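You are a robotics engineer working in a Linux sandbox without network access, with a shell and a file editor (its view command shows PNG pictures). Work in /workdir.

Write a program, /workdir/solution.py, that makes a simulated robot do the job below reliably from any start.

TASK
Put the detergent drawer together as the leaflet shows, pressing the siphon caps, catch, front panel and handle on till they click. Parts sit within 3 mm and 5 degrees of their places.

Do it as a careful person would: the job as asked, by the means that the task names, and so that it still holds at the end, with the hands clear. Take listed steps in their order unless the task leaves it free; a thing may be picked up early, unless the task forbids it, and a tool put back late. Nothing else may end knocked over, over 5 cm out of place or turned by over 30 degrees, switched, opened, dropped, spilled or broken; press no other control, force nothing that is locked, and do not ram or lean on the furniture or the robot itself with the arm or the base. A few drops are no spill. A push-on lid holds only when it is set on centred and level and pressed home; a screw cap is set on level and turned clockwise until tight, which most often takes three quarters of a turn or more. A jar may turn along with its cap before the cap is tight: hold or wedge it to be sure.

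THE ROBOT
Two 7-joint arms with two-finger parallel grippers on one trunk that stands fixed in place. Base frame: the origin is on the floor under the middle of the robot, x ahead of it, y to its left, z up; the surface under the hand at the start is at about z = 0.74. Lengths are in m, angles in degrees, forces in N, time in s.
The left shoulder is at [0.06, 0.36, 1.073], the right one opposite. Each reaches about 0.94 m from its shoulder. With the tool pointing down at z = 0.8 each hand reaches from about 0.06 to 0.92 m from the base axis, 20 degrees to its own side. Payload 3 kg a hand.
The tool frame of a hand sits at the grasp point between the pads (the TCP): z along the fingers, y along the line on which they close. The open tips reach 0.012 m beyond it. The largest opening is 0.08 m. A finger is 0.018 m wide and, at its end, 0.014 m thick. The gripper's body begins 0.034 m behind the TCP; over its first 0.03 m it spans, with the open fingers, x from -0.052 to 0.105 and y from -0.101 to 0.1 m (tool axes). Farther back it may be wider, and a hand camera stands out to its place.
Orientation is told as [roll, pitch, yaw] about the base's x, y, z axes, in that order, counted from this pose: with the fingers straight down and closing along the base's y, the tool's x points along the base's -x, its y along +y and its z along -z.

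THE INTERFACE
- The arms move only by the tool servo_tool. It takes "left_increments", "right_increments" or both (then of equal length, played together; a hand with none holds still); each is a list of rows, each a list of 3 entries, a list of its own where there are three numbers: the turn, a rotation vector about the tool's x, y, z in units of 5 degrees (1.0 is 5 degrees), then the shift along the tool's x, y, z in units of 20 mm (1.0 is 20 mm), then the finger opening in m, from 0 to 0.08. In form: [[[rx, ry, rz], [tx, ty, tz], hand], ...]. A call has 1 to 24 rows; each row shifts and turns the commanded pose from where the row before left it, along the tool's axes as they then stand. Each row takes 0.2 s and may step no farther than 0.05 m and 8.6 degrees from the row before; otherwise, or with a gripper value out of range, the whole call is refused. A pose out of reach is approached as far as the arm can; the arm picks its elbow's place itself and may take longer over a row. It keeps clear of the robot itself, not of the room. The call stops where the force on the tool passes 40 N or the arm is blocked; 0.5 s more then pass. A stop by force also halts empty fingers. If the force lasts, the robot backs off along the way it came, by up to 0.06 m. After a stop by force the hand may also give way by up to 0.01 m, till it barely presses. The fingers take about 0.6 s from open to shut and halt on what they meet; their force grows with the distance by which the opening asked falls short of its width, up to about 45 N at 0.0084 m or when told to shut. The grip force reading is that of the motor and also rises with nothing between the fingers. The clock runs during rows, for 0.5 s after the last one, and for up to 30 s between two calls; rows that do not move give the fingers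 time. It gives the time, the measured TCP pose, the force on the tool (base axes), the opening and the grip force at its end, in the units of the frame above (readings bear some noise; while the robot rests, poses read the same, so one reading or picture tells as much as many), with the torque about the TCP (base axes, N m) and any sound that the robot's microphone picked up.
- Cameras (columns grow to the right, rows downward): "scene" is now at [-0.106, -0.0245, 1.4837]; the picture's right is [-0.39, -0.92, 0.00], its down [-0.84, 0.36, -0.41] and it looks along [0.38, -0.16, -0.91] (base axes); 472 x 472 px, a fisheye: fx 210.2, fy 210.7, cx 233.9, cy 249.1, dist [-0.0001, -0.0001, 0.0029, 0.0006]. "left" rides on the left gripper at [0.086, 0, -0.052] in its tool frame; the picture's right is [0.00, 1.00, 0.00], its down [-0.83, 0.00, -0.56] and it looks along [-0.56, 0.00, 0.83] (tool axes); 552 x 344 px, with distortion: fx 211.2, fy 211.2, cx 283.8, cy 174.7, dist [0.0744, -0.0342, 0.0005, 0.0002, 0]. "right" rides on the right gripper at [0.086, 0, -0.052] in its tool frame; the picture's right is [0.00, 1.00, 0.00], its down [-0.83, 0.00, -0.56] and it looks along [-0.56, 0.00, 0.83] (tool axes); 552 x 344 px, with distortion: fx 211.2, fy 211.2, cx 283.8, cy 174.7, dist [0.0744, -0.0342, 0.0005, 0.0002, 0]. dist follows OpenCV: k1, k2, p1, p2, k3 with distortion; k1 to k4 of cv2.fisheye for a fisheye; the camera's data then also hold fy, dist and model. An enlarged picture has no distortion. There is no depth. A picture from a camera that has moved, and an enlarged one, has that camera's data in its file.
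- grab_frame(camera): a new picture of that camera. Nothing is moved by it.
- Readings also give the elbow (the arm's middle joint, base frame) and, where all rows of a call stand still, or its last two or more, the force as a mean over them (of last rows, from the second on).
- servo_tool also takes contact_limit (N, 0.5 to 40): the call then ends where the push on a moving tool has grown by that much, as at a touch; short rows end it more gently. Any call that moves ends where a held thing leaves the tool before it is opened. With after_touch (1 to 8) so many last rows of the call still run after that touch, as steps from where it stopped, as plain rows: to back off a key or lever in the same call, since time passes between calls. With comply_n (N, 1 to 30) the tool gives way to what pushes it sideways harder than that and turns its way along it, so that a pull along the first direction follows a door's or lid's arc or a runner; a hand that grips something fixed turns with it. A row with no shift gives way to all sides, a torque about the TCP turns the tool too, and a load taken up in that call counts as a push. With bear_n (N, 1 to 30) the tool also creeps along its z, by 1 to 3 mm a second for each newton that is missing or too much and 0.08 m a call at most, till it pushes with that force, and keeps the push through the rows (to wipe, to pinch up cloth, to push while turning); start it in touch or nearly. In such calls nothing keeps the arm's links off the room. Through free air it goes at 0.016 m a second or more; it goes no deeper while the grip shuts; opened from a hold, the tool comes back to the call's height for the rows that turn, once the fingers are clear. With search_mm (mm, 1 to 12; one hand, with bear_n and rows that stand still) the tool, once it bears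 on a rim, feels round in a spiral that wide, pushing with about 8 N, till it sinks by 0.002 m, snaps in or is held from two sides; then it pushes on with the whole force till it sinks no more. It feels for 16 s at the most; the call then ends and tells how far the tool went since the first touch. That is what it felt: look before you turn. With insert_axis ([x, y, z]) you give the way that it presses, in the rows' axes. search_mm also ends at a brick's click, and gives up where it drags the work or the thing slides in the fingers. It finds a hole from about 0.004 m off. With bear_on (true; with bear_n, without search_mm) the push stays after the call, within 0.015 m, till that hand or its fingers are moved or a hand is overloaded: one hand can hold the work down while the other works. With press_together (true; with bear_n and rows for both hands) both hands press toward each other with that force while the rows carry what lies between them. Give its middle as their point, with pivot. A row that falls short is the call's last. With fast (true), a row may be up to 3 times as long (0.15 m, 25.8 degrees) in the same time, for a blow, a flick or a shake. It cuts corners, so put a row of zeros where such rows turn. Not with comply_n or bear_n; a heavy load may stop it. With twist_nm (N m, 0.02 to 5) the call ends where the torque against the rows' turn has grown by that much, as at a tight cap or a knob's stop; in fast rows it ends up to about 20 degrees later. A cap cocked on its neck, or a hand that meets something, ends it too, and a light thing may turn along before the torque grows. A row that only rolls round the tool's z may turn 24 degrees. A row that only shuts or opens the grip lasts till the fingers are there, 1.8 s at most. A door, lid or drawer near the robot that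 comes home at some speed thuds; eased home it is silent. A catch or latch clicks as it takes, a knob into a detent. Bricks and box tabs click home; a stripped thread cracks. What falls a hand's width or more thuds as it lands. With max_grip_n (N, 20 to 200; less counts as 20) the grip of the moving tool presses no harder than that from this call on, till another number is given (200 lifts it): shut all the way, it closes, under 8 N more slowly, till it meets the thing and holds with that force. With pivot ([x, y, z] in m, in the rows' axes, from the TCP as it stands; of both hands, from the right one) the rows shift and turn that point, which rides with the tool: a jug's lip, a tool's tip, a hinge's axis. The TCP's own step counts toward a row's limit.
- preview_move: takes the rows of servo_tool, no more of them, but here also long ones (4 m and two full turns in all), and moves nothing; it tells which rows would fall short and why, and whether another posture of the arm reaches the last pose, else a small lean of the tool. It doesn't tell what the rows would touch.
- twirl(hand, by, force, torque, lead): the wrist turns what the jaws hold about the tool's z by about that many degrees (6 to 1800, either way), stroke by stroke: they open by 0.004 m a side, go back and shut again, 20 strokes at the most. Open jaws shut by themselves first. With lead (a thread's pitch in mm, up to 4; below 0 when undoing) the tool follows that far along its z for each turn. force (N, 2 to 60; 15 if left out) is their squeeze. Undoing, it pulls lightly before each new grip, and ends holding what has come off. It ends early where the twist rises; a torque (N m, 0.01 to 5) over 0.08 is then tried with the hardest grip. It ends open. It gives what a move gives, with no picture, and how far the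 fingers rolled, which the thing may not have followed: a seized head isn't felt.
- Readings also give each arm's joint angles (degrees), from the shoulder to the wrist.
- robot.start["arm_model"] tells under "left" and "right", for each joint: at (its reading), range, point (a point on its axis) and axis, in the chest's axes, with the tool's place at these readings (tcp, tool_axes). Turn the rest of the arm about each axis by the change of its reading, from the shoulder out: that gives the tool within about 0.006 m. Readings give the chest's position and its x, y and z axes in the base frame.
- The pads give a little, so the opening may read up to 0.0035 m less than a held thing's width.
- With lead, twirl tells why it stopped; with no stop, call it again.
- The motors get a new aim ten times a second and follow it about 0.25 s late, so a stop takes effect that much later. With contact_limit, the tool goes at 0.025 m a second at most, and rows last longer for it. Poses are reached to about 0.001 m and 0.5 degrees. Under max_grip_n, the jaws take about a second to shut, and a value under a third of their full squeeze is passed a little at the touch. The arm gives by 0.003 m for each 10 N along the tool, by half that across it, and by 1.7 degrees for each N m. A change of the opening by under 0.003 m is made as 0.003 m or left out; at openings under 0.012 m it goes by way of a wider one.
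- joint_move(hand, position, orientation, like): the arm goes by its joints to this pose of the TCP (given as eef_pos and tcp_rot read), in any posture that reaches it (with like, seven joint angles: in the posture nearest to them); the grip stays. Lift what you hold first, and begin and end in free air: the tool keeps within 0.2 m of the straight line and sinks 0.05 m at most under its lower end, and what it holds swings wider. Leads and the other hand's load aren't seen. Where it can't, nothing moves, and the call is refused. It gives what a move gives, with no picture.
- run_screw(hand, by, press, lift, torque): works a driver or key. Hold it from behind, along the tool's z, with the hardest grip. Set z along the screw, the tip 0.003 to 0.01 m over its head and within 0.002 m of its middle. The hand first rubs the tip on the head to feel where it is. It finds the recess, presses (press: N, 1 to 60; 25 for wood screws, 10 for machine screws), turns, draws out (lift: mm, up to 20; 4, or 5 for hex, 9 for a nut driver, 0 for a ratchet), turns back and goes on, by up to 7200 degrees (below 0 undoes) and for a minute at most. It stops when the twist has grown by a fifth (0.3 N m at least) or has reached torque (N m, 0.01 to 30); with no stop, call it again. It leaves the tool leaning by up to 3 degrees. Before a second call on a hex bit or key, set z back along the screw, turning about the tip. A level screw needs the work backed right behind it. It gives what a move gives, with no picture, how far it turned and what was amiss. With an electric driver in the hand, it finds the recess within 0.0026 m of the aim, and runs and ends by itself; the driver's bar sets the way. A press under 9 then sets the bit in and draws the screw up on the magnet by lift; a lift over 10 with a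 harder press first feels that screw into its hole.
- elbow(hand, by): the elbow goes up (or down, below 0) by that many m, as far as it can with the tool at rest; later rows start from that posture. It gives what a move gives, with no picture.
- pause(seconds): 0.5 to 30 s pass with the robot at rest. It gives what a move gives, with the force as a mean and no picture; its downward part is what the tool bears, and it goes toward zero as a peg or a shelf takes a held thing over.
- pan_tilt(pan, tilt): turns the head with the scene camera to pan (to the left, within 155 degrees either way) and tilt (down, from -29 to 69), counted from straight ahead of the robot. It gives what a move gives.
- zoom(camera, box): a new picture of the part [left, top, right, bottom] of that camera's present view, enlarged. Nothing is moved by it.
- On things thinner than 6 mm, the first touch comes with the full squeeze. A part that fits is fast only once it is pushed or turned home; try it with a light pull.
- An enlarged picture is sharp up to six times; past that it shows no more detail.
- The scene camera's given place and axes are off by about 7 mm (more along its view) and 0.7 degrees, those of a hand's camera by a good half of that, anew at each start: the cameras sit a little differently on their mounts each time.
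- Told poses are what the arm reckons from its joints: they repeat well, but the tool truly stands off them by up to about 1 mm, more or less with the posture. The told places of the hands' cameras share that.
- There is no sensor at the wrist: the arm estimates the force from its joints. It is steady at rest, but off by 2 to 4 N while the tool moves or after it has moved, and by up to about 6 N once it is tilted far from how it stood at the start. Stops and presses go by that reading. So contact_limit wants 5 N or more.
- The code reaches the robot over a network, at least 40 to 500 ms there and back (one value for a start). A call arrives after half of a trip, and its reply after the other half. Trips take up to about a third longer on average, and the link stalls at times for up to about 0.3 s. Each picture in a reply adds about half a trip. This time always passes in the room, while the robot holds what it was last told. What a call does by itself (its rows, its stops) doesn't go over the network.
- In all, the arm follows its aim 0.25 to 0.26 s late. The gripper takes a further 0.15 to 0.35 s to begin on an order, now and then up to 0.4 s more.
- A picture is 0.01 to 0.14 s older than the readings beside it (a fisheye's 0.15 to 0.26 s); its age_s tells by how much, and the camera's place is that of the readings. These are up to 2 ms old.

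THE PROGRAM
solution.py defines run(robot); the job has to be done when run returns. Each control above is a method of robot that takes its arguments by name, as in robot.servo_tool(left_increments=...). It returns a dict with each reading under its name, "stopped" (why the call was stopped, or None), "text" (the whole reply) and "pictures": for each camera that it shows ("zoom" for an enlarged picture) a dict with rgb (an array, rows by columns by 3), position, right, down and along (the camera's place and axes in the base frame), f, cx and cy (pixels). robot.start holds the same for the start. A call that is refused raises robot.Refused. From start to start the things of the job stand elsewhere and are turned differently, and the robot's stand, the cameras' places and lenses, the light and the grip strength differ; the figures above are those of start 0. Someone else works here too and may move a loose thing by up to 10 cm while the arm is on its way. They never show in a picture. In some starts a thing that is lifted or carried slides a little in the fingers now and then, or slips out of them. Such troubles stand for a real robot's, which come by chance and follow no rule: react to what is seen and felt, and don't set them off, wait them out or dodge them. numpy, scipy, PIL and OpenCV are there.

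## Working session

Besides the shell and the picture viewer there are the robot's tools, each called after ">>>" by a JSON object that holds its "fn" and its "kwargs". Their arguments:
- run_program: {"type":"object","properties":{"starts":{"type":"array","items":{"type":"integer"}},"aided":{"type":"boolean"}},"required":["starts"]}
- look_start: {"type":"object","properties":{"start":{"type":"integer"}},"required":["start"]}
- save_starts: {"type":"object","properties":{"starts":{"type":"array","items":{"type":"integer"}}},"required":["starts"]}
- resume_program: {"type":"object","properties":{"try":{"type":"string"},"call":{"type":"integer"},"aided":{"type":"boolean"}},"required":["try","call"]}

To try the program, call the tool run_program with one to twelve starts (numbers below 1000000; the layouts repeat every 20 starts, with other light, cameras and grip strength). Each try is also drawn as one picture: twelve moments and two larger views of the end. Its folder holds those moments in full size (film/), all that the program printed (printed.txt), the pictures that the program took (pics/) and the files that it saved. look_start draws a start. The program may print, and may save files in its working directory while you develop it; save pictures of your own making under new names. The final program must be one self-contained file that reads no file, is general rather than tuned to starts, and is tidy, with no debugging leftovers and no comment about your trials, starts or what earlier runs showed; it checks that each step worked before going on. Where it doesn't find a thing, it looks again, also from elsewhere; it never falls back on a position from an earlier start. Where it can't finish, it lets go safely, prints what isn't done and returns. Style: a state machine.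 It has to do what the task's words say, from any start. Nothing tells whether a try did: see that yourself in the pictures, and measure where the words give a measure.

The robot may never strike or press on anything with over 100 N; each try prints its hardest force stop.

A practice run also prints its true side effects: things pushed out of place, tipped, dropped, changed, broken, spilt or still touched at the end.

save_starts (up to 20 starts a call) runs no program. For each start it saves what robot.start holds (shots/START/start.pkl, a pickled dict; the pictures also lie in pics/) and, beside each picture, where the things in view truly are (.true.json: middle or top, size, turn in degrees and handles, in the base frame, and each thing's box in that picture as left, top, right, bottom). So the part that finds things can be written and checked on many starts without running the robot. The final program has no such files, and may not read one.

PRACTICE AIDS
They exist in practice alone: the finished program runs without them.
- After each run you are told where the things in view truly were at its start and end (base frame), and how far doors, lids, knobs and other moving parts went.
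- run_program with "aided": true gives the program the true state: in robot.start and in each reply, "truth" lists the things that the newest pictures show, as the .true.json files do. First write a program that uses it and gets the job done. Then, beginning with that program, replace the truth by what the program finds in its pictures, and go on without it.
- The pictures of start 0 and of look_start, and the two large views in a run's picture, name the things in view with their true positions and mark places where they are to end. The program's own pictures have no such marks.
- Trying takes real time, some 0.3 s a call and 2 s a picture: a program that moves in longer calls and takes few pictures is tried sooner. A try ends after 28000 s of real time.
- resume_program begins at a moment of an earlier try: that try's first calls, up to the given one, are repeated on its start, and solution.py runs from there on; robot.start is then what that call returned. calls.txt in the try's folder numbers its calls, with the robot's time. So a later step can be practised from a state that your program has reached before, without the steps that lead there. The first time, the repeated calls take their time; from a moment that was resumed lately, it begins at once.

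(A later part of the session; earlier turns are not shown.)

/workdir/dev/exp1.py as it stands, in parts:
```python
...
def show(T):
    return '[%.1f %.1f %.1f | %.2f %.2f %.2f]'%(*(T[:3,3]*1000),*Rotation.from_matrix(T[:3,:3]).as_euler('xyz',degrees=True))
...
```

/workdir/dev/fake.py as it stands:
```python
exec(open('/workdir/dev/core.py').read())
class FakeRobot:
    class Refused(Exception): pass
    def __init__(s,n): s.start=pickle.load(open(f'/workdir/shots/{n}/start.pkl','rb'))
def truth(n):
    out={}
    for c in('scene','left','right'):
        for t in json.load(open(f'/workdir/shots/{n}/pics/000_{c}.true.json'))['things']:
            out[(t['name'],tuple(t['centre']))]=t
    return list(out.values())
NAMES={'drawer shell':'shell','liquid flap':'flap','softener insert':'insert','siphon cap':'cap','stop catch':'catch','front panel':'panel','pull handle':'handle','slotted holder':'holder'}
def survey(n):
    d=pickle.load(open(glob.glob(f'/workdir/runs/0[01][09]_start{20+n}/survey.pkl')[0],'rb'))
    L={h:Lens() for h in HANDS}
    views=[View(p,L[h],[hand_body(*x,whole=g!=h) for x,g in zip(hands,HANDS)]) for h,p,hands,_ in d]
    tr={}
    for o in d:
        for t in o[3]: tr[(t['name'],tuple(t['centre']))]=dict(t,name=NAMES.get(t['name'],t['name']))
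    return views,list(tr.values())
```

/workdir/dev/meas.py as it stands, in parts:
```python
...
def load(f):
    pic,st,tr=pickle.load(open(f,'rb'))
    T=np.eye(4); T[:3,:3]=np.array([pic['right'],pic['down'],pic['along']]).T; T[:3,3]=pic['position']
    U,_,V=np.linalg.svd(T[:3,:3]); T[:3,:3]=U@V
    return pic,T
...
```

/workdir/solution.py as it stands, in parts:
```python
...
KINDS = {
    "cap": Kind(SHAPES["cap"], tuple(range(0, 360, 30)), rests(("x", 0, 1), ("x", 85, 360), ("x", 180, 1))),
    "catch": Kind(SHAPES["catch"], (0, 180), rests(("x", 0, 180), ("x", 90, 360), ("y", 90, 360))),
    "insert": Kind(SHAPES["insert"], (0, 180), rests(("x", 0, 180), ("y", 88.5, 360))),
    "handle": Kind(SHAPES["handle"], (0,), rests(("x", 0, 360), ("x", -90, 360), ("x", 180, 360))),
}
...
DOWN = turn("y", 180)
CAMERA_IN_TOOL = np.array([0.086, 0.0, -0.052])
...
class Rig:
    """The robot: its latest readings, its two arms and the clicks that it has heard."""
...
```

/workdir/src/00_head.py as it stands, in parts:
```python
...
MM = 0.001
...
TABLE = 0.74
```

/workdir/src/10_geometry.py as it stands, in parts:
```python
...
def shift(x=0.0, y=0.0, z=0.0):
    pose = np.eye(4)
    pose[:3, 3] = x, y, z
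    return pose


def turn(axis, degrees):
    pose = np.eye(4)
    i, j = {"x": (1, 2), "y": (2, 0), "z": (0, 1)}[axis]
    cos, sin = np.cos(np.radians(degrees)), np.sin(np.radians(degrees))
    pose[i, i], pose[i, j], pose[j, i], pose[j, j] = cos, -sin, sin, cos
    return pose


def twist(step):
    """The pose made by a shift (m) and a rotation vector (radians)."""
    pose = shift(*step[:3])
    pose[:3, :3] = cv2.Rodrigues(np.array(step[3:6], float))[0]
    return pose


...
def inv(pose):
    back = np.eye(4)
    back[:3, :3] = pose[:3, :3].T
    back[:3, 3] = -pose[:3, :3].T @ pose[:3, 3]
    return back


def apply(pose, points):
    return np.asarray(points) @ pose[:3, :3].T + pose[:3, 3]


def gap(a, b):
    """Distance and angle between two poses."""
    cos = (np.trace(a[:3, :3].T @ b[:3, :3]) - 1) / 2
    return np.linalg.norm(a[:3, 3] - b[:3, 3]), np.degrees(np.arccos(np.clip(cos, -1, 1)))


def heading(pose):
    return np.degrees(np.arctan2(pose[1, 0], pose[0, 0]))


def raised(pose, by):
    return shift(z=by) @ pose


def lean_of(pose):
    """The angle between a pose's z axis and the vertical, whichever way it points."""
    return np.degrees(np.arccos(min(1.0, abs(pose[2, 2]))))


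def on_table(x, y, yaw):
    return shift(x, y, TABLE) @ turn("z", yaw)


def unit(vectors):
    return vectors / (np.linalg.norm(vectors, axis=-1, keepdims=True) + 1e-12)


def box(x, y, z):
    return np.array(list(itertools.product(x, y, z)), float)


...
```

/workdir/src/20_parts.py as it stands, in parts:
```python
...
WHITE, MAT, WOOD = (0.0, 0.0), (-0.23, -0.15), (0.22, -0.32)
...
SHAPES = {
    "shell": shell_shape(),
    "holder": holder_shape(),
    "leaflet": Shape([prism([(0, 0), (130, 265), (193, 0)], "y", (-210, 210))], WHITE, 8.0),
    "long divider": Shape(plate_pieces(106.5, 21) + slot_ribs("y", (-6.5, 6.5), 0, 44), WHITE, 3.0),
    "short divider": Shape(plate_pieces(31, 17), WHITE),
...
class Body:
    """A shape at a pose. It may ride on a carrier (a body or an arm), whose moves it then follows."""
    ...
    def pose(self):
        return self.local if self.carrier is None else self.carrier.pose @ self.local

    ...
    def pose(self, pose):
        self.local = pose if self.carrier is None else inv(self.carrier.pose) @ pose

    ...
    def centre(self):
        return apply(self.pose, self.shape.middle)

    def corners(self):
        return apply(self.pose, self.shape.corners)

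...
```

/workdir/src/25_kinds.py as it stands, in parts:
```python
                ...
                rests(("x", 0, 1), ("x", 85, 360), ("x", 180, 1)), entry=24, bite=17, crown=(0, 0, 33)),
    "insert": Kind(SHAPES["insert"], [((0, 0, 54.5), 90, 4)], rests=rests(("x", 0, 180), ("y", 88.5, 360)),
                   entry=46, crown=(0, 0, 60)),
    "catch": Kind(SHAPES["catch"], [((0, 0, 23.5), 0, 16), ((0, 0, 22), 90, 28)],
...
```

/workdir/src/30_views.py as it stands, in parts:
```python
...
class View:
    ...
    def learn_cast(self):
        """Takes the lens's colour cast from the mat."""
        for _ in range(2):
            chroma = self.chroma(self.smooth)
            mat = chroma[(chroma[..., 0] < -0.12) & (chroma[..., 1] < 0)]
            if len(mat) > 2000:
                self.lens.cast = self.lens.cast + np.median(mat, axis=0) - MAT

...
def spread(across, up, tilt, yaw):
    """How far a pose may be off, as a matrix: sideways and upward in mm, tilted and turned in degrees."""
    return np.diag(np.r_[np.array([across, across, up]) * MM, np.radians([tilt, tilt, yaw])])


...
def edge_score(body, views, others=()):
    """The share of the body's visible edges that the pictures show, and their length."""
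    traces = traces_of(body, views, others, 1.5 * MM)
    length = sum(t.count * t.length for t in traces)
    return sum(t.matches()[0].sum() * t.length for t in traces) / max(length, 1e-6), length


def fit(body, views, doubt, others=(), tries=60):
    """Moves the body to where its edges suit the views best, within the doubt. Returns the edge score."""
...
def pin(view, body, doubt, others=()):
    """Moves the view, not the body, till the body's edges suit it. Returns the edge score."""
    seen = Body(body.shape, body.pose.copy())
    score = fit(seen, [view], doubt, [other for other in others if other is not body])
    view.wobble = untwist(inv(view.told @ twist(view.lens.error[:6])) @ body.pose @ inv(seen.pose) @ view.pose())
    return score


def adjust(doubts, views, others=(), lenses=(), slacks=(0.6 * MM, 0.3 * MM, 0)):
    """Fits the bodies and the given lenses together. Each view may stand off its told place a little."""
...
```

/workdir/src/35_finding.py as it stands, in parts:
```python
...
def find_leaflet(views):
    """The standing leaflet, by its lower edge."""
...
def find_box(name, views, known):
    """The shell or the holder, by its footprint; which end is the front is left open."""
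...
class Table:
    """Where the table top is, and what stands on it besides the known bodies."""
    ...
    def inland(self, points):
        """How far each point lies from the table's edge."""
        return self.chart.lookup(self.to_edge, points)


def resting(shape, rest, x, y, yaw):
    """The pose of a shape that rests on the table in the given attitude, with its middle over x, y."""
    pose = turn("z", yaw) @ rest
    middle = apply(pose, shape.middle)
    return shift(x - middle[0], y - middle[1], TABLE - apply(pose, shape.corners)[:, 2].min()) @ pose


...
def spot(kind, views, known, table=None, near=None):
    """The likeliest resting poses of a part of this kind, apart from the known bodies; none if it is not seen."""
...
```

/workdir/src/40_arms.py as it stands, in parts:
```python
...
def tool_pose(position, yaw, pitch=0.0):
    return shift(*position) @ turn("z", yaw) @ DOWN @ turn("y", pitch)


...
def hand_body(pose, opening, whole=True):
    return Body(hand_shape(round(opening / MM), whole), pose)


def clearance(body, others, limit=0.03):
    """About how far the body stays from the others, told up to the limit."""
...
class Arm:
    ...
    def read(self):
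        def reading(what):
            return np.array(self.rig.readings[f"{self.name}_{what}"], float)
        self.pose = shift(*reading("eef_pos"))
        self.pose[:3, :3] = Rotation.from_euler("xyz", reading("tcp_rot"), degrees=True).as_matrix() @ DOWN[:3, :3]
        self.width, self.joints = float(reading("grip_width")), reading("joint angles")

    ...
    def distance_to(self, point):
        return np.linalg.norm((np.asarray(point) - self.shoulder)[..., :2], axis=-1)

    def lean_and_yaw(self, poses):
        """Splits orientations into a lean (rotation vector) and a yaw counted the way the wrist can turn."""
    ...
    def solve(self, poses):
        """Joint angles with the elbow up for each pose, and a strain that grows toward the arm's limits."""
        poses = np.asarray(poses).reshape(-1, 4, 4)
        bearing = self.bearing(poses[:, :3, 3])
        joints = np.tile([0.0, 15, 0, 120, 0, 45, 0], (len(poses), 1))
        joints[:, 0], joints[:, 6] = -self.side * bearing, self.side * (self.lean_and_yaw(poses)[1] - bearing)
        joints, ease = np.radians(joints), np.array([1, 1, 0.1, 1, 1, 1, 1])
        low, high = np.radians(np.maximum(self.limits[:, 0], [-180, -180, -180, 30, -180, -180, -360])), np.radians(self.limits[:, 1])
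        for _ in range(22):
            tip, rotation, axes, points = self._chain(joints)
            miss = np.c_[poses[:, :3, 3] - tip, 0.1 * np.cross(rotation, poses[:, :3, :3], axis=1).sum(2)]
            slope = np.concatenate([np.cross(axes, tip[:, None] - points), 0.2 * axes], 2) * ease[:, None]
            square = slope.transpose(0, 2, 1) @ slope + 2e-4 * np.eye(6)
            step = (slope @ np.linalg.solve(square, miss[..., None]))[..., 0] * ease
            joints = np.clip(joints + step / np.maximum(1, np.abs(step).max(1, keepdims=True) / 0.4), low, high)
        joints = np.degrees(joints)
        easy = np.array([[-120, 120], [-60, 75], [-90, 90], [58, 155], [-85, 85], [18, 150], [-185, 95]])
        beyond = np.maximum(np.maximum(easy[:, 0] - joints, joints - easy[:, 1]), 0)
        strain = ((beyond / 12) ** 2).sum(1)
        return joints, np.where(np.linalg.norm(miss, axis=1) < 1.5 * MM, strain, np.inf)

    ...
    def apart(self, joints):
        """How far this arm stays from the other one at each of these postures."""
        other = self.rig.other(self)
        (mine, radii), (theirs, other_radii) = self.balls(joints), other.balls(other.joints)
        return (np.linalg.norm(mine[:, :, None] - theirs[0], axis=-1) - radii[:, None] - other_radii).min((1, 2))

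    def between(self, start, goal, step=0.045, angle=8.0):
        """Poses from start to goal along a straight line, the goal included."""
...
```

```bash
cd /workdir && cat > src/50_world.py <<'E'


# ---------------------------------------------------------------- what is where

@dataclass(eq=False)
class Step:
    """One step of the leaflet, with its part once that has been found."""
    name: str
    seat: np.ndarray
    part: Body = None
    done: bool = False

    @property
    def kind(self):
        return KINDS[self.name]


def sheet_doubt(across, yaw):
    """The doubt about a thing that is known to rest on the table."""
    return spread(across, 0.3, 0.3, yaw)


class World:
    """The things on the table, as last seen."""

    def __init__(self):
        self.shell, self.holder = Body(SHAPES["shell"], np.eye(4)), Body(SHAPES["holder"], np.eye(4))
        self.leaflet, self.table = [], None
        self.steps = [Step(name, seat) for name, seat in LEAFLET]
        for step in self.steps:
            if step.kind.stand is not None:
                step.part = Body(step.kind.shape, step.kind.stand, self.holder)

    def parts(self, carrier):
        return [step.part for step in self.steps if step.part and step.part.carrier is carrier]

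    def drawer(self):
        return [self.shell] + self.parts(self.shell)

    def known(self, but=()):
        """The modelled things that are not in a hand."""
        bodies = self.drawer() + [self.holder] + self.parts(self.holder) + self.parts(None) + self.leaflet
        return [body for body in bodies if body not in but]

    def obstacles(self, but=()):
        return self.known(but) + self.table.clutter if self.table else self.leaflet

    def find_fixtures(self, views):
        """Finds the leaflet, the shell and the holder, and which way they face. Returns whether it could."""
        if leaflet := find_leaflet(views):
            self.leaflet = [leaflet]
        known = list(self.leaflet)
        for name, body in (("shell", self.shell), ("holder", self.holder)):
            found = find_box(name, views, known)
            if found is None:
                return False
            group = [body] + self.parts(body)

            def merit(pose):
                body.pose = pose
                return sum(fit(Body(b.shape, b.pose), [view], spread(5, 2, 0.3, 2), known + [g for g in group if g is not b], 20)
                           for view in views for b in group)
            body.pose = max((found.pose, found.pose @ turn("z", 180)), key=merit)
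            known += group
            fit(body, views, sheet_doubt(4, 2), known)
        return True

    def settle(self, views, lenses=()):
        """Fits the fixtures, and the lenses if given, to views of the shell. Returns how well each view suits."""
        for view in views:
            pin(view, self.shell, spread(5, 3, 0.4, 1), self.known())
        doubts = {body: spread(3, 0.1, 0.1, 1) for body in (self.shell, self.holder)}
        doubts |= {plate: spread(1, 0.5, 0.5, 0.5) for plate in self.parts(self.holder)}
        adjust(doubts, views, self.known(), lenses, (2 * MM, 1 * MM, 0.5 * MM, 0, 0))
        return [edge_score(self.shell, [view], self.known())[0] for view in views]

    def take_stock(self, views):
        """Finds the parts that lie on the table. Returns whether all are accounted for."""
        loose = [step for step in self.steps if step.part is None or step.part.carrier is None]
        for step in loose:
            step.part = None
        self.table = Table(views, self.known())
        for step in sorted(loose, key=lambda step: step.kind.shape.colour == WHITE):
            if found := spot(step.kind, views, self.known(), self.table):
                step.part = found[0][2]
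        self.table = Table(views, self.known())
        return all(step.part for step in self.steps)

    def examine(self, step, view):
        """Measures a step's part in a close view before it is taken. Returns whether it was seen."""
        part, others = step.part, self.known(but=[step.part])
        if part.carrier is self.holder:
            if fit(self.holder, [view], sheet_doubt(3, 1.5), self.known()) < 0.25:
                return False
            return fit(part, [view], spread(1.5, 0.5, 0.7, 0.7), others) > 0.25
        choices = []
        for _, _, body in spot(step.kind, [view], others, self.table, part.centre()):
            if len(choices) < 4 and all(gap(body.pose, choice.pose)[1] > 40 for choice in choices):
                choices.append(body)
        scores = [fit(body, [view], sheet_doubt(2, 8), others) for body in choices]
        if max(scores, default=0) < 0.3:
            return False
        found = choices[np.argmax(scores)].pose
        part.pose = min((found @ turn("z", spin) for spin in step.kind.turns if spin in (0, 180)),
                        key=lambda pose: gap(pose, part.pose)[1])
        return True
E
cat > src/60_planner.py <<'E'


# ---------------------------------------------------------------- planning

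SLACK = 12 * MM     # how much wider than a part the fingers open
HOVER = 0.06        # the height over a grasp from which the hand looks and comes down
CRUISE = 0.11       # the height over the table that hands and loads keep while they travel
LEANS = np.arange(-97.5, 98, 7.5)


@dataclass(eq=False)
class Move:
    """One arm takes a body and lets go of it somewhere else."""
    arm: Arm
    hold: np.ndarray            # the tool in the body's frame
    width: float
    cost: float
    goal: np.ndarray = None     # the body's pose on release; None if it goes to its seat
    rest: np.ndarray = None     # the pose in which it then comes to rest; for a seat, in the shell's frame


def strains(arm, poses):
    """The arm's strain at each pose; equal poses are solved once."""
    _, first, index = np.unique(np.reshape(poses, (-1, 16)).round(4) + 0.0, axis=0, return_index=True, return_inverse=True)
    return arm.solve(np.array(poses)[first])[1][index.ravel()]


def has_room(tool, width, others):
    """Whether the hand, opened for that width, fits there."""
    hand = hand_body(tool, width + SLACK)
    return hand.corners()[:, 2].min() > TABLE + 1.9 * MM and clearance(hand, others, 3 * MM) > 2.5 * MM


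def holds(kind, pose, grips):
    """The ways to take a part that stands or lies at the pose: (tool in the part's frame, width, cost)."""
    spins = {(spin + flip) % 360 for spin in kind.turns for flip in (0, 180)}
    tips = box((-9.5 * MM, 9.5 * MM), (0,), (TIP,))
    for (point, yaw, width), spin, lean in itertools.product(grips, sorted(spins), LEANS):
        pads = pose @ shift(*np.array(point) * MM) @ turn("z", yaw + spin) @ DOWN @ turn("y", lean)
        if abs(pads[2, 1]) < 0.12 and pads[2, 2] < -np.cos(np.radians(54)):
            tool = pads @ shift(z=-PAD)
            lift = max(0.0, TABLE + 2 * MM - apply(tool, tips)[:, 2].min())
            for by in (lift, 6 * MM) if 0 < lift < 4 * MM else (lift,):
                if by < 8 * MM:
                    yield inv(pose) @ raised(tool, by), width * MM, (lean_of(tool) / 25) ** 2 + 80 * by


class Planner:
    """Chooses arms, holds, resting places, paths and points of view."""

    def __init__(self, rig, world):
        self.rig, self.world = rig, world

    def picks(self, kind, body, others, grips, most_lean=180):
        """The moves by which an arm can take the body, the easiest first."""
        ways = [way for way in holds(kind, body.pose, grips) if -way[0][2, 2] >= np.cos(np.radians(most_lean))]
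        tools = [body.pose @ hold for hold, _, _ in ways]
        room = functools.cache(lambda i: has_room(tools[i], ways[i][1], others + [body]))
        moves = []
        for arm in self.rig.arms:
            if tools and arm.distance_to(body.centre()) < 1.0:
                strain = strains(arm, tools + [raised(tool, HOVER) for tool in tools]).reshape(2, -1).max(0)
                moves += [Move(arm, hold, width, cost + strain[i]) for i, (hold, width, cost) in enumerate(ways)
                          if strain[i] < 4 and room(i)]
        return sorted(moves, key=lambda move: move.cost)

    def seating(self, step, picks, others):
        """The best way to go on from one of these picks to the step's seat, or None."""
        kind, shell, options = step.kind, self.world.shell, []
        strangers = [body for body in others if body not in self.world.drawer()]
        if clearance(Body(kind.shape, raised(shell.pose @ step.seat, 2 * MM)), strangers, 6 * MM) < 5 * MM:
            return None
        for arm in self.rig.arms:
            pairs = [(pick, step.seat @ turn("z", spin)) for pick in picks if pick.arm is arm for spin in kind.turns]
            tools = [shell.pose @ seat @ pick.hold for pick, seat in pairs]
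            if pairs:
                strain = strains(arm, tools + [raised(tool, 0.08) for tool in tools]).reshape(2, -1).max(0)
                yaws = np.abs(arm.lean_and_yaw(np.array(tools))[1])
                options += [(pick.cost + strain[i] + (lean_of(tools[i]) / 12) ** 2 + yaws[i] / 400, pick, seat, tools[i])
                            for i, (pick, seat) in enumerate(pairs) if strain[i] < 2.5]
        for cost, pick, seat, tool in sorted(options, key=lambda option: option[0])[:60]:
            if has_room(raised(tool, kind.early * MM), pick.width, others):
                return Move(pick.arm, pick.hold, pick.width, cost, rest=seat)
        return None

    def free_spots(self, shape, others):
        """Places on the table with room for the shape, and how much room each has to spare."""
        spots = np.array([(x, y, TABLE + 4 * MM) for x in np.arange(0.34, 0.8, 0.03) for y in np.arange(-0.57, 0.6, 0.03)])
        spare = np.min([body.distance(spots) for body in others] + [self.world.table.inland(spots) - 0.02], 0) - shape.radius
        return spots[spare > 0.015], spare[spare > 0.015]

    def set_downs(self, step, body, picks, others, attitude):
        """Ways to go on from these picks and set the part down in the attitude, handy for its seat, the best first."""
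        shape, seat = body.shape, (self.world.shell.pose @ step.seat)[:3, 3]
        finisher = min(self.rig.arms, key=lambda arm: arm.distance_to(seat))
        spots, spare = self.free_spots(shape, others)
        options = []
        for arm in self.rig.arms:
            ways = []
            for pick, lean in itertools.product([pick for pick in picks if pick.arm is arm], (0, 5, 10)):
                tool = attitude @ pick.hold
                held = twist(np.r_[0, 0, 0, tool[:3, 1] * np.radians(lean) * -np.sign(tool[2, 0])]) @ attitude
                cost = pick.cost + (lean / 5) ** 2 + (lean_of(held @ pick.hold) / 25) ** 2
                if has_room(resting(shape, held, 0, 0, 0) @ pick.hold, pick.width, []):
                    ways.append((cost, pick, held))
            awkward = sum(((a.distance_to(spots) - 0.56) / 0.14) ** 2 for a in (arm, finisher)) - 25 * np.minimum(spare, 0.09)
            awkward += 2 * np.linalg.norm(spots - body.centre(), axis=1)
            tries = [(cost + awkward[i], pick, resting(shape, held, *spots[i, :2], yaw), resting(shape, attitude, *spots[i, :2], yaw))
                     for cost, pick, held in sorted(ways, key=lambda way: way[0])[:4]
                     for i in np.argsort(awkward)[:30:3] for yaw in range(0, 360, 30)]
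            if tries:
                strain = strains(arm, [goal @ pick.hold for _, pick, goal, _ in tries])
                options += [Move(arm, pick.hold, pick.width, cost + s, goal, rest)
                            for (cost, pick, goal, rest), s in zip(tries, strain) if s < 2.5]
        offered = []
        for move in sorted(options, key=lambda move: move.cost):
            fresh = all(np.dot(gap(move.rest, rest), (1 / 0.08, 1 / 70)) > 1 for rest in offered)
            if fresh and has_room(move.goal @ move.hold, move.width, others):
                offered.append(move.rest)
                yield move

    def next_move(self, step, body, stops):
        """The first move of a way to the step's seat that sets the part down so many times, or None."""
        kind, others = step.kind, self.world.obstacles(but=[step.part])
        if stops == 0:
            return self.seating(step, self.picks(kind, body, others, kind.grips[:1], 24), others)
        attitude = np.eye(4)
        if stops > 1:
            attitude[:3, :3] = body.pose[:3, :3]
        for move in itertools.islice(self.set_downs(step, body, self.picks(kind, body, others, kind.grips), others, attitude), 8):
            if self.next_move(step, Body(body.shape, move.rest), stops - 1):
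                return move
        return None

    def plan(self, step):
        """The next move for the step's part, or None if there is no way as things stand."""
        ways = (self.next_move(step, step.part, stops) for stops in range(3 if step.part.carrier is None else 1))
        return next(filter(None, ways), None)

    def reach_excess(self, shell_poses):
        """For each pose of the shell: how far the worst remaining seat lies beyond an arm's easy reach."""
        excess = []
        for step in self.world.steps:
            if not step.done:
                arms = self.rig.arms
                if step.part.carrier is self.world.holder:
                    arms = [min(arms, key=lambda arm: arm.distance_to(step.part.centre()))]
                seats = (shell_poses @ step.seat)[:, :3, 3]
                excess.append(np.min([np.abs(arm.distance_to(seats) - 0.56) - 0.16 for arm in arms], 0))
        return np.maximum(np.max(excess, 0), 0)

    def slide(self, step):
        """A move that slides the shell to where the step can be done, or None."""
        world, shell, start = self.world, self.world.shell, self.world.shell.pose
        others = world.obstacles(but=world.drawer())
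        picks = self.picks(SHELL, shell, world.obstacles(but=[shell]), SHELL.grips, 24)
        shifts = np.arange(-0.22, 0.23, 0.02)
        steps = np.array(list(itertools.product(shifts, shifts, range(-90, 91, 15))))
        goals = np.array([shift(x, y) @ start @ turn("z", yaw) for x, y, yaw in steps])
        costs = 6 * self.reach_excess(goals) + np.hypot(steps[:, 0], steps[:, 1]) + np.abs(steps[:, 2]) / 500
        tries = 0
        for i in np.argsort(costs)[:2500]:
            x, y, yaw = steps[i]
            path = (Body(shell.shape, shift(x * s, y * s) @ start @ turn("z", yaw * s)) for s in (1, 0.75, 0.5, 0.25))
            if not all(world.table.inland(b.corners()).min() > 0.02 and clearance(b, others, 0.012) > 0.01 for b in path):
                continue
            shell.pose = goals[i]
            pick = next((p for p in picks if strains(p.arm, [goals[i] @ p.hold])[0] < 3), None)
            works = pick and self.plan(step)
            shell.pose, tries = start, tries + 1
            if works:
                return Move(pick.arm, pick.hold, pick.width, costs[i], goals[i], goals[i])
            if tries > 40:
                break
        return None

    def bulk(self, arm, tool):
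        """The hand and its load at a pose."""
        return [hand_body(tool, arm.opening)] + ([Body(arm.load.shape, tool @ arm.load.local)] if arm.load else [])

    def lowest(self, arm, tool):
        return min(body.corners()[:, 2].min() for body in self.bulk(arm, tool)) - TABLE

    def passes_leaflet(self, arm, tool, margin):
        return all(clearance(body, self.world.leaflet, 2 * margin) > margin for body in self.bulk(arm, tool))

    def route(self, arm, goal):
        """Poses that lead up, over everything on the table and down to the goal."""
        start = arm.aim
        if np.linalg.norm((goal - start)[:2, 3]) < 0.02 and gap(start, goal)[1] < 10:
            return arm.between(start, goal)
        inward = shift(-0.09, 0, 0.02)
        for drawn_in in (False, True):
            ends = [raised(pose, max(0.0, CRUISE - self.lowest(arm, pose))) for pose in (start, goal)]
            sag = max(0.0, CRUISE - min(self.lowest(arm, pose) for pose in arm.between(*ends)))
            up, over = (raised(pose, sag) for pose in ends)
            stations = [start, up] + [inward @ up, inward @ over] * drawn_in + [over, goal]
            path = [pose for a, b in itertools.pairwise(stations) for pose in arm.between(a, b) + [b] * (b is up or b is over)]
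            if strains(arm, path).max() < 8 and all(self.passes_leaflet(arm, pose, 0.01) for pose in path[:-1]):
                break
        return path

    def crowds(self, arm, path):
        """Whether the path comes near the other arm."""
        return arm.apart(arm.solve(path)[0]).min() < 0.04

    def vantage(self, arm, target, distances, elevations, fault):
        """The best tool pose for a look at the target, given what is faulty about each eye point; None if none."""
        tools = [arm.aim]
        for bearing, distance, elevation in itertools.product(range(0, 360, 20), distances, elevations):
            eye = target + apply(turn("z", bearing) @ turn("y", -elevation), (distance, 0, 0))
            tool = tool_pose((0, 0, 0), bearing + 180, np.clip(elevation - 45, 0, 25))
            tools.append(raised(shift(*(eye - apply(tool, CAMERA_IN_TOOL))) @ tool, 0))
        joints, strain = arm.solve(tools)
        usable = (strain < 1.5) & (arm.apart(joints) > 0.05)
        sight = unit(apply(inv(arm.aim), target) - CAMERA_IN_TOOL)
        usable[0] &= abs(sight[1]) < 0.15 and -0.9 < sight[0] < 0
        costs = {}
        for i in np.flatnonzero(usable):
            if self.lowest(arm, tools[i]) > CRUISE and self.passes_leaflet(arm, tools[i], 0.03):
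                distance, angle = gap(tools[i], arm.aim)
                costs[i] = fault(apply(tools[i], CAMERA_IN_TOOL)) + strain[i] + 0.5 * distance + angle / 600 + 0.15 * (i > 0)
        for i in sorted(costs, key=costs.get)[:6]:
            if i == 0 or not self.crowds(arm, self.route(arm, tools[i])):
                return tools[i]
        return None
E
cat > dev/t_world.py <<'E'
exec(open('/workdir/dev/fake.py').read())
os.makedirs('/workdir/dev/worlds',exist_ok=True)
for n in (map(int,sys.argv[1:]) if len(sys.argv)>1 else range(20)):
    views,tr=survey(n); t0=time.time()
    for v in views[:2]: v.learn_cast()
    def err(b,name,per=180):
        if b is None: return 'NO '+name
        c=b.centre(); ts=[t for t in tr if t['name']==name]
        if not ts: return name[:4]+' ?'
        t=min(ts,key=lambda t:np.hypot(*(c[:2]-t['centre'][:2])))
        tilt=np.degrees(np.arccos(np.clip(b.pose[2,2],-1,1)))
        yaw=(heading(b.pose)-t['yaw']+per/2)%per-per/2
        if name=='cap': yaw=(yaw+90+180)%360-180 if tilt>5 else 0
        bad=np.hypot(*(c[:2]-t['centre'][:2]))>0.006 or abs(tilt-t['tilt'])>10 or abs(yaw)>20
        return '%s%s %d,%d/%d'%('!!' if bad else '',name[:4],*np.round((c[:2]-t['centre'][:2])*1000),yaw)
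    w=World(); ok=w.find_fixtures(views); t1=time.time()
    sc=w.settle(views,[v.lens for v in views[:2]]); t2=time.time()
    ok2=w.take_stock(views)
    print(n,ok,ok2,np.array(sc),err(w.shell,'shell',360),err(w.holder,'holder',360),'|'.join(err(s.part,s.name,360 if s.name in('handle','cap') else 180) for s in w.steps if s.kind.stand is None),len(w.table.clutter),'%.0f %.0f %.0f'%(t1-t0,t2-t1,time.time()-t2),flush=True)
    w.table.chart.views=w.table.chart.masks=None
    pickle.dump(dict(shell=w.shell.pose,holder=w.holder.pose,leaflet=[b.pose for b in w.leaflet],parts=[s.part and s.part.pose for s in w.steps],table=w.table),open(f'/workdir/dev/worlds/{n}.pkl','wb'))
E
python3 dev/t_world.py
```

```text
0 True True [0.34 0.44 0.32 0.38] shel 0,0/0 hold -1,2/0 cap -1,-1/-4|cap -1,-1/0|inse -2,0/-5|catc -1,-1/0|!!hand 433,586/49 0 3 1 2
1 True True [0.35 0.34 0.37 0.37] shel 0,-2/0 hold -2,-2/0 cap 0,-1/0|cap 1,-2/0|inse 1,-1/3|!!catc 1,0/-4|hand 0,-1/-5 0 4 1 2
2 True True [0.32 0.33 0.4  0.32] shel 0,-1/0 hold -2,1/0 cap 0,-2/7|cap 0,-3/0|inse -2,-3/-4|catc 2,-3/4|hand 2,-1/2 1 4 1 3
3 True True [0.37 0.38 0.37 0.35] shel 0,3/0 hold 0,4/0 cap -2,4/-6|cap -3,4/5|inse -3,3/2|catc -2,3/7|hand -2,5/7 0 4 1 2
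4 True True [0.41 0.41 0.38 0.38] shel 0,-1/0 hold 1,-1/0 cap 1,-1/4|cap 2,-2/0|inse 1,0/2|catc 1,-3/-3|hand 1,-4/1 0 4 1 1
5 True False [0.31 0.37 0.34 0.38] shel 1,1/0 hold 2,1/0 cap -1,1/3|cap 0,3/0|inse 0,0/-8|catc 0,2/0|NO handle 0 3 1 2
6 True True [0.38 0.37 0.33 0.31] shel 0,-3/0 hold -1,0/0 cap 1,-4/6|!!cap 0,-6/0|inse -1,-4/-7|!!catc 1,-6/8|!!hand -1,-6/-5 0 4 1 1
7 True True [0.41 0.35 0.35 0.33] shel 0,3/0 hold -1,4/0 cap -1,2/-5|cap 0,2/0|inse -3,3/-5|catc 0,3/4|hand -1,1/6 0 3 1 2
8 True True [0.34 0.38 0.44 0.4 ] shel 0,-1/0 hold -3,0/0 cap -2,-2/1|cap -1,-2/0|inse -1,0/-1|catc 0,-2/-2|hand 2,-2/7 0 3 1 1
9 True True [0.35 0.36 0.31 0.32] shel -1,0/0 hold -1,0/0 cap -1,1/3|cap 0,0/-7|inse -2,0/3|catc -1,2/8|!!hand 2,-6/176 0 3 1 1
10 True True [0.39 0.31 0.36 0.32] shel -1,-2/0 hold -3,-2/0 cap -1,-2/5|cap -2,-3/0|inse -1,-2/6|catc -1,-2/3|hand -1,-1/-2 0 3 1 2
11 True True [0.38 0.31 0.35 0.31] shel 1,1/0 hold 2,0/0 cap 0,1/0|cap 1,1/0|inse 0,1/6|catc 1,3/-6|!!hand 2,-1/-177 0 3 1 1
12 True True [0.32 0.34 0.32 0.37] shel 1,-1/0 hold 2,-2/0 cap 0,0/-5|cap 1,1/1|inse 1,0/2|catc 1,0/-4|hand -1,-5/9 1 3 1 2
13 True True [0.38 0.38 0.35 0.34] shel -1,1/0 hold 2,3/0 cap -1,0/0|cap -2,1/0|inse -2,3/3|catc -2,3/2|hand -2,1/-2 0 3 1 2
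14 True True [0.38 0.37 0.29 0.4 ] shel 1,-1/0 hold 0,0/0 cap -1,-1/8|cap -1,0/0|inse 1,-1/6|catc -1,1/-6|hand -2,0/-3 0 3 1 1
15 True True [0.38 0.41 0.37 0.38] shel 0,2/0 hold -1,1/0 cap 0,1/0|cap 0,1/0|inse 0,3/-5|!!catc 1,3/6|hand -2,4/1 1 3 1 2
16 True True [0.32 0.37 0.39 0.34] shel 1,1/0 hold 1,0/0 cap 1,2/4|cap 1,2/0|inse 1,1/8|!!catc 0,3/-8|hand 0,2/-2 0 3 1 2
17 True True [0.4  0.33 0.37 0.29] shel 0,-2/0 hold -2,1/0 cap 1,0/0|cap 1,-2/0|inse 1,1/7|catc 2,-1/-7|hand 2,1/3 0 3 1 2
18 True True [0.3  0.42 0.36 0.36] shel 2,2/0 hold 0,2/0 cap 1,2/6|cap 1,1/0|inse 1,3/-3|!!catc 0,3/-4|!!hand 9,-3/178 0 3 1 1
19 True True [0.44 0.46 0.31 0.33] shel -2,-1/0 !!hold -11,2/0 cap -1,0/-1|cap -1,-1/0|inse 1,1/5|!!catc -1,1/-1|hand -2,-1/-2 0 3 1 1
```

```bash
cd /workdir && sed -i 's/tools.append(raised(shift(\*(eye - apply(tool, CAMERA_IN_TOOL))) @ tool, 0))/tools.append(shift(*(eye - apply(tool, CAMERA_IN_TOOL))) @ tool)/' src/60_planner.py && cat > dev/t_plan.py <<'E'
exec(open('/workdir/dev/fake.py').read())
def load_world(n):
    d=pickle.load(open(f'/workdir/dev/worlds/{n}.pkl','rb')); _,tr=survey(n)
    w=World(); w.table=d['table']; w.leaflet=[Body(SHAPES['leaflet'],p) for p in d['leaflet']]
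    T={t['name']:t for t in tr}
    w.shell.pose=on_table(*T['shell']['centre'][:2],T['shell']['yaw'])@shift(0,.0035,0); w.holder.pose=on_table(*T['holder']['centre'][:2],T['holder']['yaw'])
    caps=[t for t in tr if t['name']=='cap']
    for s,p in zip(w.steps,d['parts']):
        if s.kind.stand is None:
            t=T[s.name] if s.name!='cap' else min(caps,key=lambda t:np.hypot(*(p[:2,3]-t['centre'][:2])))
            if s.name=='cap' or t['tilt']>5:
                b=Body(s.kind.shape,p); b.pose=shift(*(t['centre'][:2]-b.centre()[:2]))@p; s.part=b
            else: s.part=Body(s.kind.shape,on_table(*t['centre'][:2],t['yaw']))
    w.table.clutter=[c for c in w.table.clutter if all(np.linalg.norm((c.centre()-s.part.centre())[:2])>0.05 for s in w.steps)]
    return w
def simulate(n,w,verbose=False):
    rig=Rig(FakeRobot(n)); P=Planner(rig,w); out=[]; t0=time.time()
    for s in w.steps:
        for k in range(6):
            t1=time.time(); m=P.plan(s); body=s.part
            if m is None:
                m=P.slide(s); body=w.shell
                if m is None: out.append('FAIL '+s.name); break
                out.append('SLIDE(%s %.0f,%.0f,%.0f %.0fs)'%(m.arm.name[0],*((m.goal-w.shell.pose)[:2,3]*100),heading(inv(w.shell.pose)@m.goal),time.time()-t1))
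            tag=m.arm.name[0].upper()+'%.0f'%lean_of(body.pose@m.hold)
            if m.goal is None:
                s.part.carrier=w.shell; s.part.local=m.rest; s.done=True
                out.append('%s:%s>%.0f'%(s.name[:3],tag,lean_of(s.part.pose@m.hold))+('(%.1f)'%m.cost if m.cost>1.5 else '')); break
            if body is not w.shell: out.append('[%s>%.0f %.2f,%.2f]'%(tag,lean_of(m.goal@m.hold),*m.rest[:2,3]))
            body.pose=m.rest
        if not s.done: s.part.carrier=w.shell; s.part.local=s.seat; s.done=True
    return ' '.join(out)+' %.0fs'%(time.time()-t0)
if __name__=='__main__':
    for n in (map(int,sys.argv[1:]) if len(sys.argv)>1 else range(20)):
        print(n,simulate(n,load_world(n)),flush=True)
E
timeout 560 python3 dev/t_plan.py
```

```text
0 lon:R0>0 fla:R0>0 sho:L0>0 [L47>38 0.46,-0.03] cap:R0>0 cap:L0>0 ins:R0>0 cat:L8>8 pan:L0>0 han:R0>0 1s
1 lon:L0>0 fla:L0>0 sho:R0>0 cap:R0>0 cap:L0>0 ins:R0>0 cat:R0>0 pan:L0>0 han:R0>0 1s
2 lon:L0>0 fla:L0>0 sho:L0>0 [L2>2 0.59,0.58] [L18>62 0.58,0.57] cap:L0>0 cap:L0>0 ins:R0>0 [R30>55 0.61,-0.45] cat:R0>0 pan:L0>0 han:R0>0 1s
3 lon:L0>0 fla:L0>0 sho:R0>0 [R18>62 0.61,-0.51] cap:R0>0 [R2>2 0.59,-0.51] [R47>38 0.61,-0.51] cap:R0>0 ins:R0>0 SLIDE(l -4,-2,0 4s) cat:R0>0 pan:L0>0 han:R8>8(1.5) 5s
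4 lon:L0>0 fla:L0>0 sho:L0>0 [R33>52 0.61,-0.30] cap:R0>0 cap:R0>0 ins:R0>0 cat:R0>0 pan:L0>0 han:R0>0 1s
5 lon:L0>0 fla:R0>0 sho:R0>0 [R2>2 0.48,-0.56] [R47>38 0.49,-0.57] cap:R0>0 cap:R0>0 ins:R0>0 [L30>55 0.40,0.03] cat:R0>0 pan:R0>0 han:R0>0 1s
6 lon:L0>0 fla:L0>0 sho:R0>0 FAIL cap cap:R0>0 ins:R0>0 [R45>35 0.58,-0.42] cat:R0>0 pan:L0>0 han:R0>0 6s
7 lon:L0>0 fla:L0>0 sho:L0>0 [L3>3 0.58,0.52] [L47>38 0.58,0.54] cap:L0>0 cap:R0>0 ins:R0>0 cat:R0>0 pan:L8>8 han:R0>0 1s
8 lon:R0>0 fla:R0>0 sho:R0>0 [R2>2 0.53,-0.57] [R47>38 0.55,-0.57] cap:R0>0 cap:R0>0 ins:R0>0 [R30>55 0.55,-0.57] cat:R0>0 pan:R8>8 han:R0>0 1s
9 lon:L0>0 fla:L0>0 sho:R0>0 [R40>40 0.61,-0.30] cap:R0>0 [R10>65 0.61,-0.33] cap:R0>0 ins:R0>0 [R0>0 0.62,-0.46] [R45>35 0.61,-0.45] cat:R0>0 pan:L0>0 han:R0>0 1s
10 lon:L0>0 fla:L0>0 sho:R0>0 [R33>52 0.61,-0.57] cap:R0>0 cap:R0>0 ins:R0>0 cat:R0>0 pan:L0>0 han:R0>0 1s
11 lon:L8>8 SLIDE(l -10,-0,75 1s) fla:L0>0 sho:L0>0 cap:L0>0 cap:L0>0 ins:R0>0 cat:R0>0 SLIDE(l -0,-0,15 0s) pan:L0>0 han:R0>0 2s
12 lon:L0>0 fla:L0>0 sho:L0>0 [L10>65 0.61,0.48] cap:L0>0 [L2>2 0.57,0.49] [L47>38 0.58,0.48] cap:L0>0 ins:R0>0 cat:L0>0 pan:L8>8 han:R8>8 1s
13 lon:L0>0 fla:R0>0 sho:R0>0 cap:R0>0 cap:R0>0 ins:L0>0 [R30>55 0.58,-0.51] cat:R0>0 pan:R0>0 han:R0>0 1s
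14 SLIDE(r -10,12,-0 0s) lon:L0>0 fla:L0>0 sho:L0>0 SLIDE(l 2,-0,-0 2s) [L2>2 0.66,0.53] [L33>52 0.67,0.54] cap:L0>0 cap:R8>8 ins:R8>8 cat:R23>23(4.7) pan:L8>8 han:R0>0 3s
15 lon:L0>0 fla:L0>0 sho:R0>0 [L0>0 0.58,0.57] cap:L0>0 cap:L0>0 ins:R0>0 cat:L0>0 pan:L0>0 han:R0>0 1s
16 lon:L0>0 fla:L0>0 sho:L0>0 [L47>38 0.61,0.48] cap:L0>0 cap:L0>0 ins:R8>8 cat:R0>0 pan:L8>8(4.4) [R0>0 0.58,-0.15] han:L23>23(5.6) 1s
17 lon:L0>0 fla:L0>0 sho:L0>0 cap:R0>0 cap:R0>0 FAIL insert cat:R0>0 pan:L8>8 han:R0>0 4s
18 lon:L0>0 fla:L0>0 sho:L0>0 SLIDE(l -6,-0,0 11s) [R33>52 0.67,-0.39] cap:R0>0 cap:L0>0 FAIL insert [R0>0 0.61,-0.12] cat:L0>0 pan:L0>0 han:R23>23(7.7) 13s
19 lon:L0>0 fla:L0>0 sho:L0>0 [R47>38 0.49,-0.18] cap:L0>0 cap:L0>0 ins:R0>0 cat:R0>0 pan:L0>0 han:R0>0 1s
```

```bash
cd /workdir && python3 - <<'E'
p='src/25_kinds.py'; s=open(p).read()
s=s.replace('''[((0, 0, 54.5), 90, 4)], rests=rests(("x", 0, 180), ("y", 88.5, 360)),
                   entry=46''','''[((0, 0, 55.5), 90, 4), ((0, 0, 57), 0, 38)],
                   rests=rests(("x", 0, 180), ("y", 88.5, 360)), entry=46''')
open(p,'w').write(s)
p='src/40_arms.py'; s=open(p).read()
s=s.replace('''        strain = ((beyond / 12) ** 2).sum(1)
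''','''        strain = ((beyond / 12) ** 2).sum(1) + (np.maximum(TABLE + 0.2 - points[:, 5, 2], 0) / 0.02) ** 2
''')
open(p,'w').write(s)
p='src/60_planner.py'; s=open(p).read()
s=s.replace("- 25 * np.minimum(spare, 0.09)","- 20 * np.minimum(spare, 0.08)").replace("awkward += 2 * np.linalg.norm(spots - body.centre(), axis=1)","awkward += 1.5 * (np.linalg.norm(spots - body.centre(), axis=1) + np.linalg.norm(spots - seat, axis=1))")
s=s.replace('''                if has_room(resting(shape, held, 0, 0, 0) @ pick.hold, pick.width, []):''','''                if lean_of(held @ pick.hold) < 56 and has_room(resting(shape, held, 0, 0, 0) @ pick.hold, pick.width, []):''')
s=s.replace("if strain[i] < 2.5]\n        for cost, pick, seat","if strain[i] < 1.5 and lean_of(tools[i]) < 16]\n        for cost, pick, seat")
s=s.replace("kind.grips[:1], 24), others)","kind.grips[:1], 16), others)")
open(p,'w').write(s)
E
cat > /tmp/dbg.py <<'E'
__name__='x'
exec(open('/workdir/dev/t_plan.py').read())
for n,i in((6,3),(17,5),(18,5)):
    w=load_world(n); rig=Rig(FakeRobot(n)); s=w.steps[i]; print(n,show(s.part.pose),[show(b.pose) for b in w.leaflet])
    names={id(w.shell):'shell',id(w.holder):'holder',**{id(t.part):t.name for t in w.steps},**{id(b):'leaf' for b in w.leaflet}}
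    for h,wd,c in holds(s.kind,s.part.pose,s.kind.grips):
        T=s.part.pose@h; st=[a.solve([T,raised(T,.06)])[1].max() for a in rig.arms]
        if min(st)>15: continue
        H=hand_body(T,wd+SLACK); bl=[(names.get(id(b),'cl'),round(clearance(H,[b])*1e3,1)) for b in w.obstacles() if clearance(H,[b])<.0025]
        print('  w%.0f lean %.0f xz %.1f z%.0f st'%(wd*1e3,lean_of(T),T[2,0],(T[2,3]-TABLE)*1e3),np.round(st,1),'low %.1f'%((H.corners()[:,2].min()-TABLE)*1e3),[(a,float(b)) for a,b in bl])
E
python3 /tmp/dbg.py | awk 'NR%2==1 || /^[0-9]/' | head -60
```

```text
6 [534.3 -261.1 748.0 | 85.00 0.00 -15.00] ['[844.0 -60.0 740.0 | 0.00 0.00 -14.00]']
  w21 lean 40 xz -0.6 z18 st [inf  0.] low -7.7 [('insert', -9.0)]
  w21 lean 33 xz -0.5 z19 st [inf  0.] low 4.0 [('cap', 2.4), ('insert', -7.3)]
  w21 lean 25 xz -0.4 z20 st [inf  0.] low 4.6 [('insert', -7.7)]
  w21 lean 18 xz -0.3 z20 st [inf  0.] low 5.3 [('insert', -8.1)]
  w21 lean 10 xz -0.2 z20 st [inf 0.2] low 6.2 [('insert', -7.7)]
  w21 lean 3 xz -0.0 z20 st [inf 0.2] low 7.3 [('insert', -6.6)]
  w21 lean 5 xz 0.1 z20 st [inf  0.] low 6.9 [('insert', -6.0)]
  w21 lean 13 xz 0.2 z20 st [inf  0.] low 5.9 [('insert', -5.6)]
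  w21 lean 13 xz -0.2 z20 st [ 0. inf] low 5.9 [('insert', -5.6)]
  w21 lean 5 xz -0.1 z20 st [ 1. inf] low 6.9 [('insert', -6.0)]
  w21 lean 2 xz 0.0 z20 st [inf 1.1] low 7.3 [('insert', -6.6)]
  w21 lean 10 xz 0.2 z20 st [inf 0.2] low 6.2 [('insert', -7.7)]
  w21 lean 18 xz 0.3 z20 st [inf  0.] low 5.3 [('insert', -8.1)]
  w21 lean 25 xz 0.4 z20 st [inf  0.] low 4.6 [('insert', -7.7)]
  w21 lean 33 xz 0.5 z19 st [inf  0.] low 4.0 [('insert', -7.3)]
  w21 lean 47 xz 0.7 z17 st [inf 0.1] low 2.0 [('insert', -13.5)]
17 [860.0 19.0 740.0 | 0.00 0.00 -172.00] ['[932.0 -48.0 740.0 | 0.00 0.00 0.00]']
  w38 lean 30 xz 0.5 z60 st [1.9 inf] low 44.6 []
  w38 lean 45 xz 0.7 z59 st [0.3 2.9] low 44.1 [('insert', 2.1)]
  w38 lean 53 xz -0.8 z59 st [0.3 3.4] low 12.5 [('shell', -5.8), ('insert', 2.1)]
  w38 lean 38 xz -0.6 z60 st [0.5 2.1] low 39.0 [('shell', -6.1), ('insert', 2.2)]
18 [863.0 -122.0 740.0 | 0.00 0.00 78.00] ['[964.0 12.0 740.0 | 0.00 0.00 0.00]']
  w4 lean 23 xz 0.4 z59 st [inf  0.] low 43.7 [('insert', 1.7)]
  w4 lean 37 xz 0.6 z58 st [inf  0.] low 42.7 [('insert', 0.7)]
  w4 lean 52 xz 0.8 z58 st [inf 0.1] low 40.5 [('insert', 0.6)]
  w4 lean 45 xz -0.7 z58 st [inf  0.] low 24.0 [('insert', 0.6)]
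  w4 lean 30 xz -0.5 z59 st [inf  0.] low 43.1 [('insert', 1.1)]
  w4 lean 15 xz -0.3 z59 st [inf 1.2] low 44.5 []
  w38 lean 45 xz -0.7 z59 st [inf  1.] low 25.5 [('insert', 2.1)]
  w38 lean 30 xz -0.5 z60 st [inf 2.6] low 44.6 []
  w38 lean 37 xz 0.6 z60 st [inf 1.4] low 44.2 [('insert', 2.2)]
  w38 lean 52 xz 0.8 z59 st [inf 0.9] low 42.0 [('insert', 2.1)]
```

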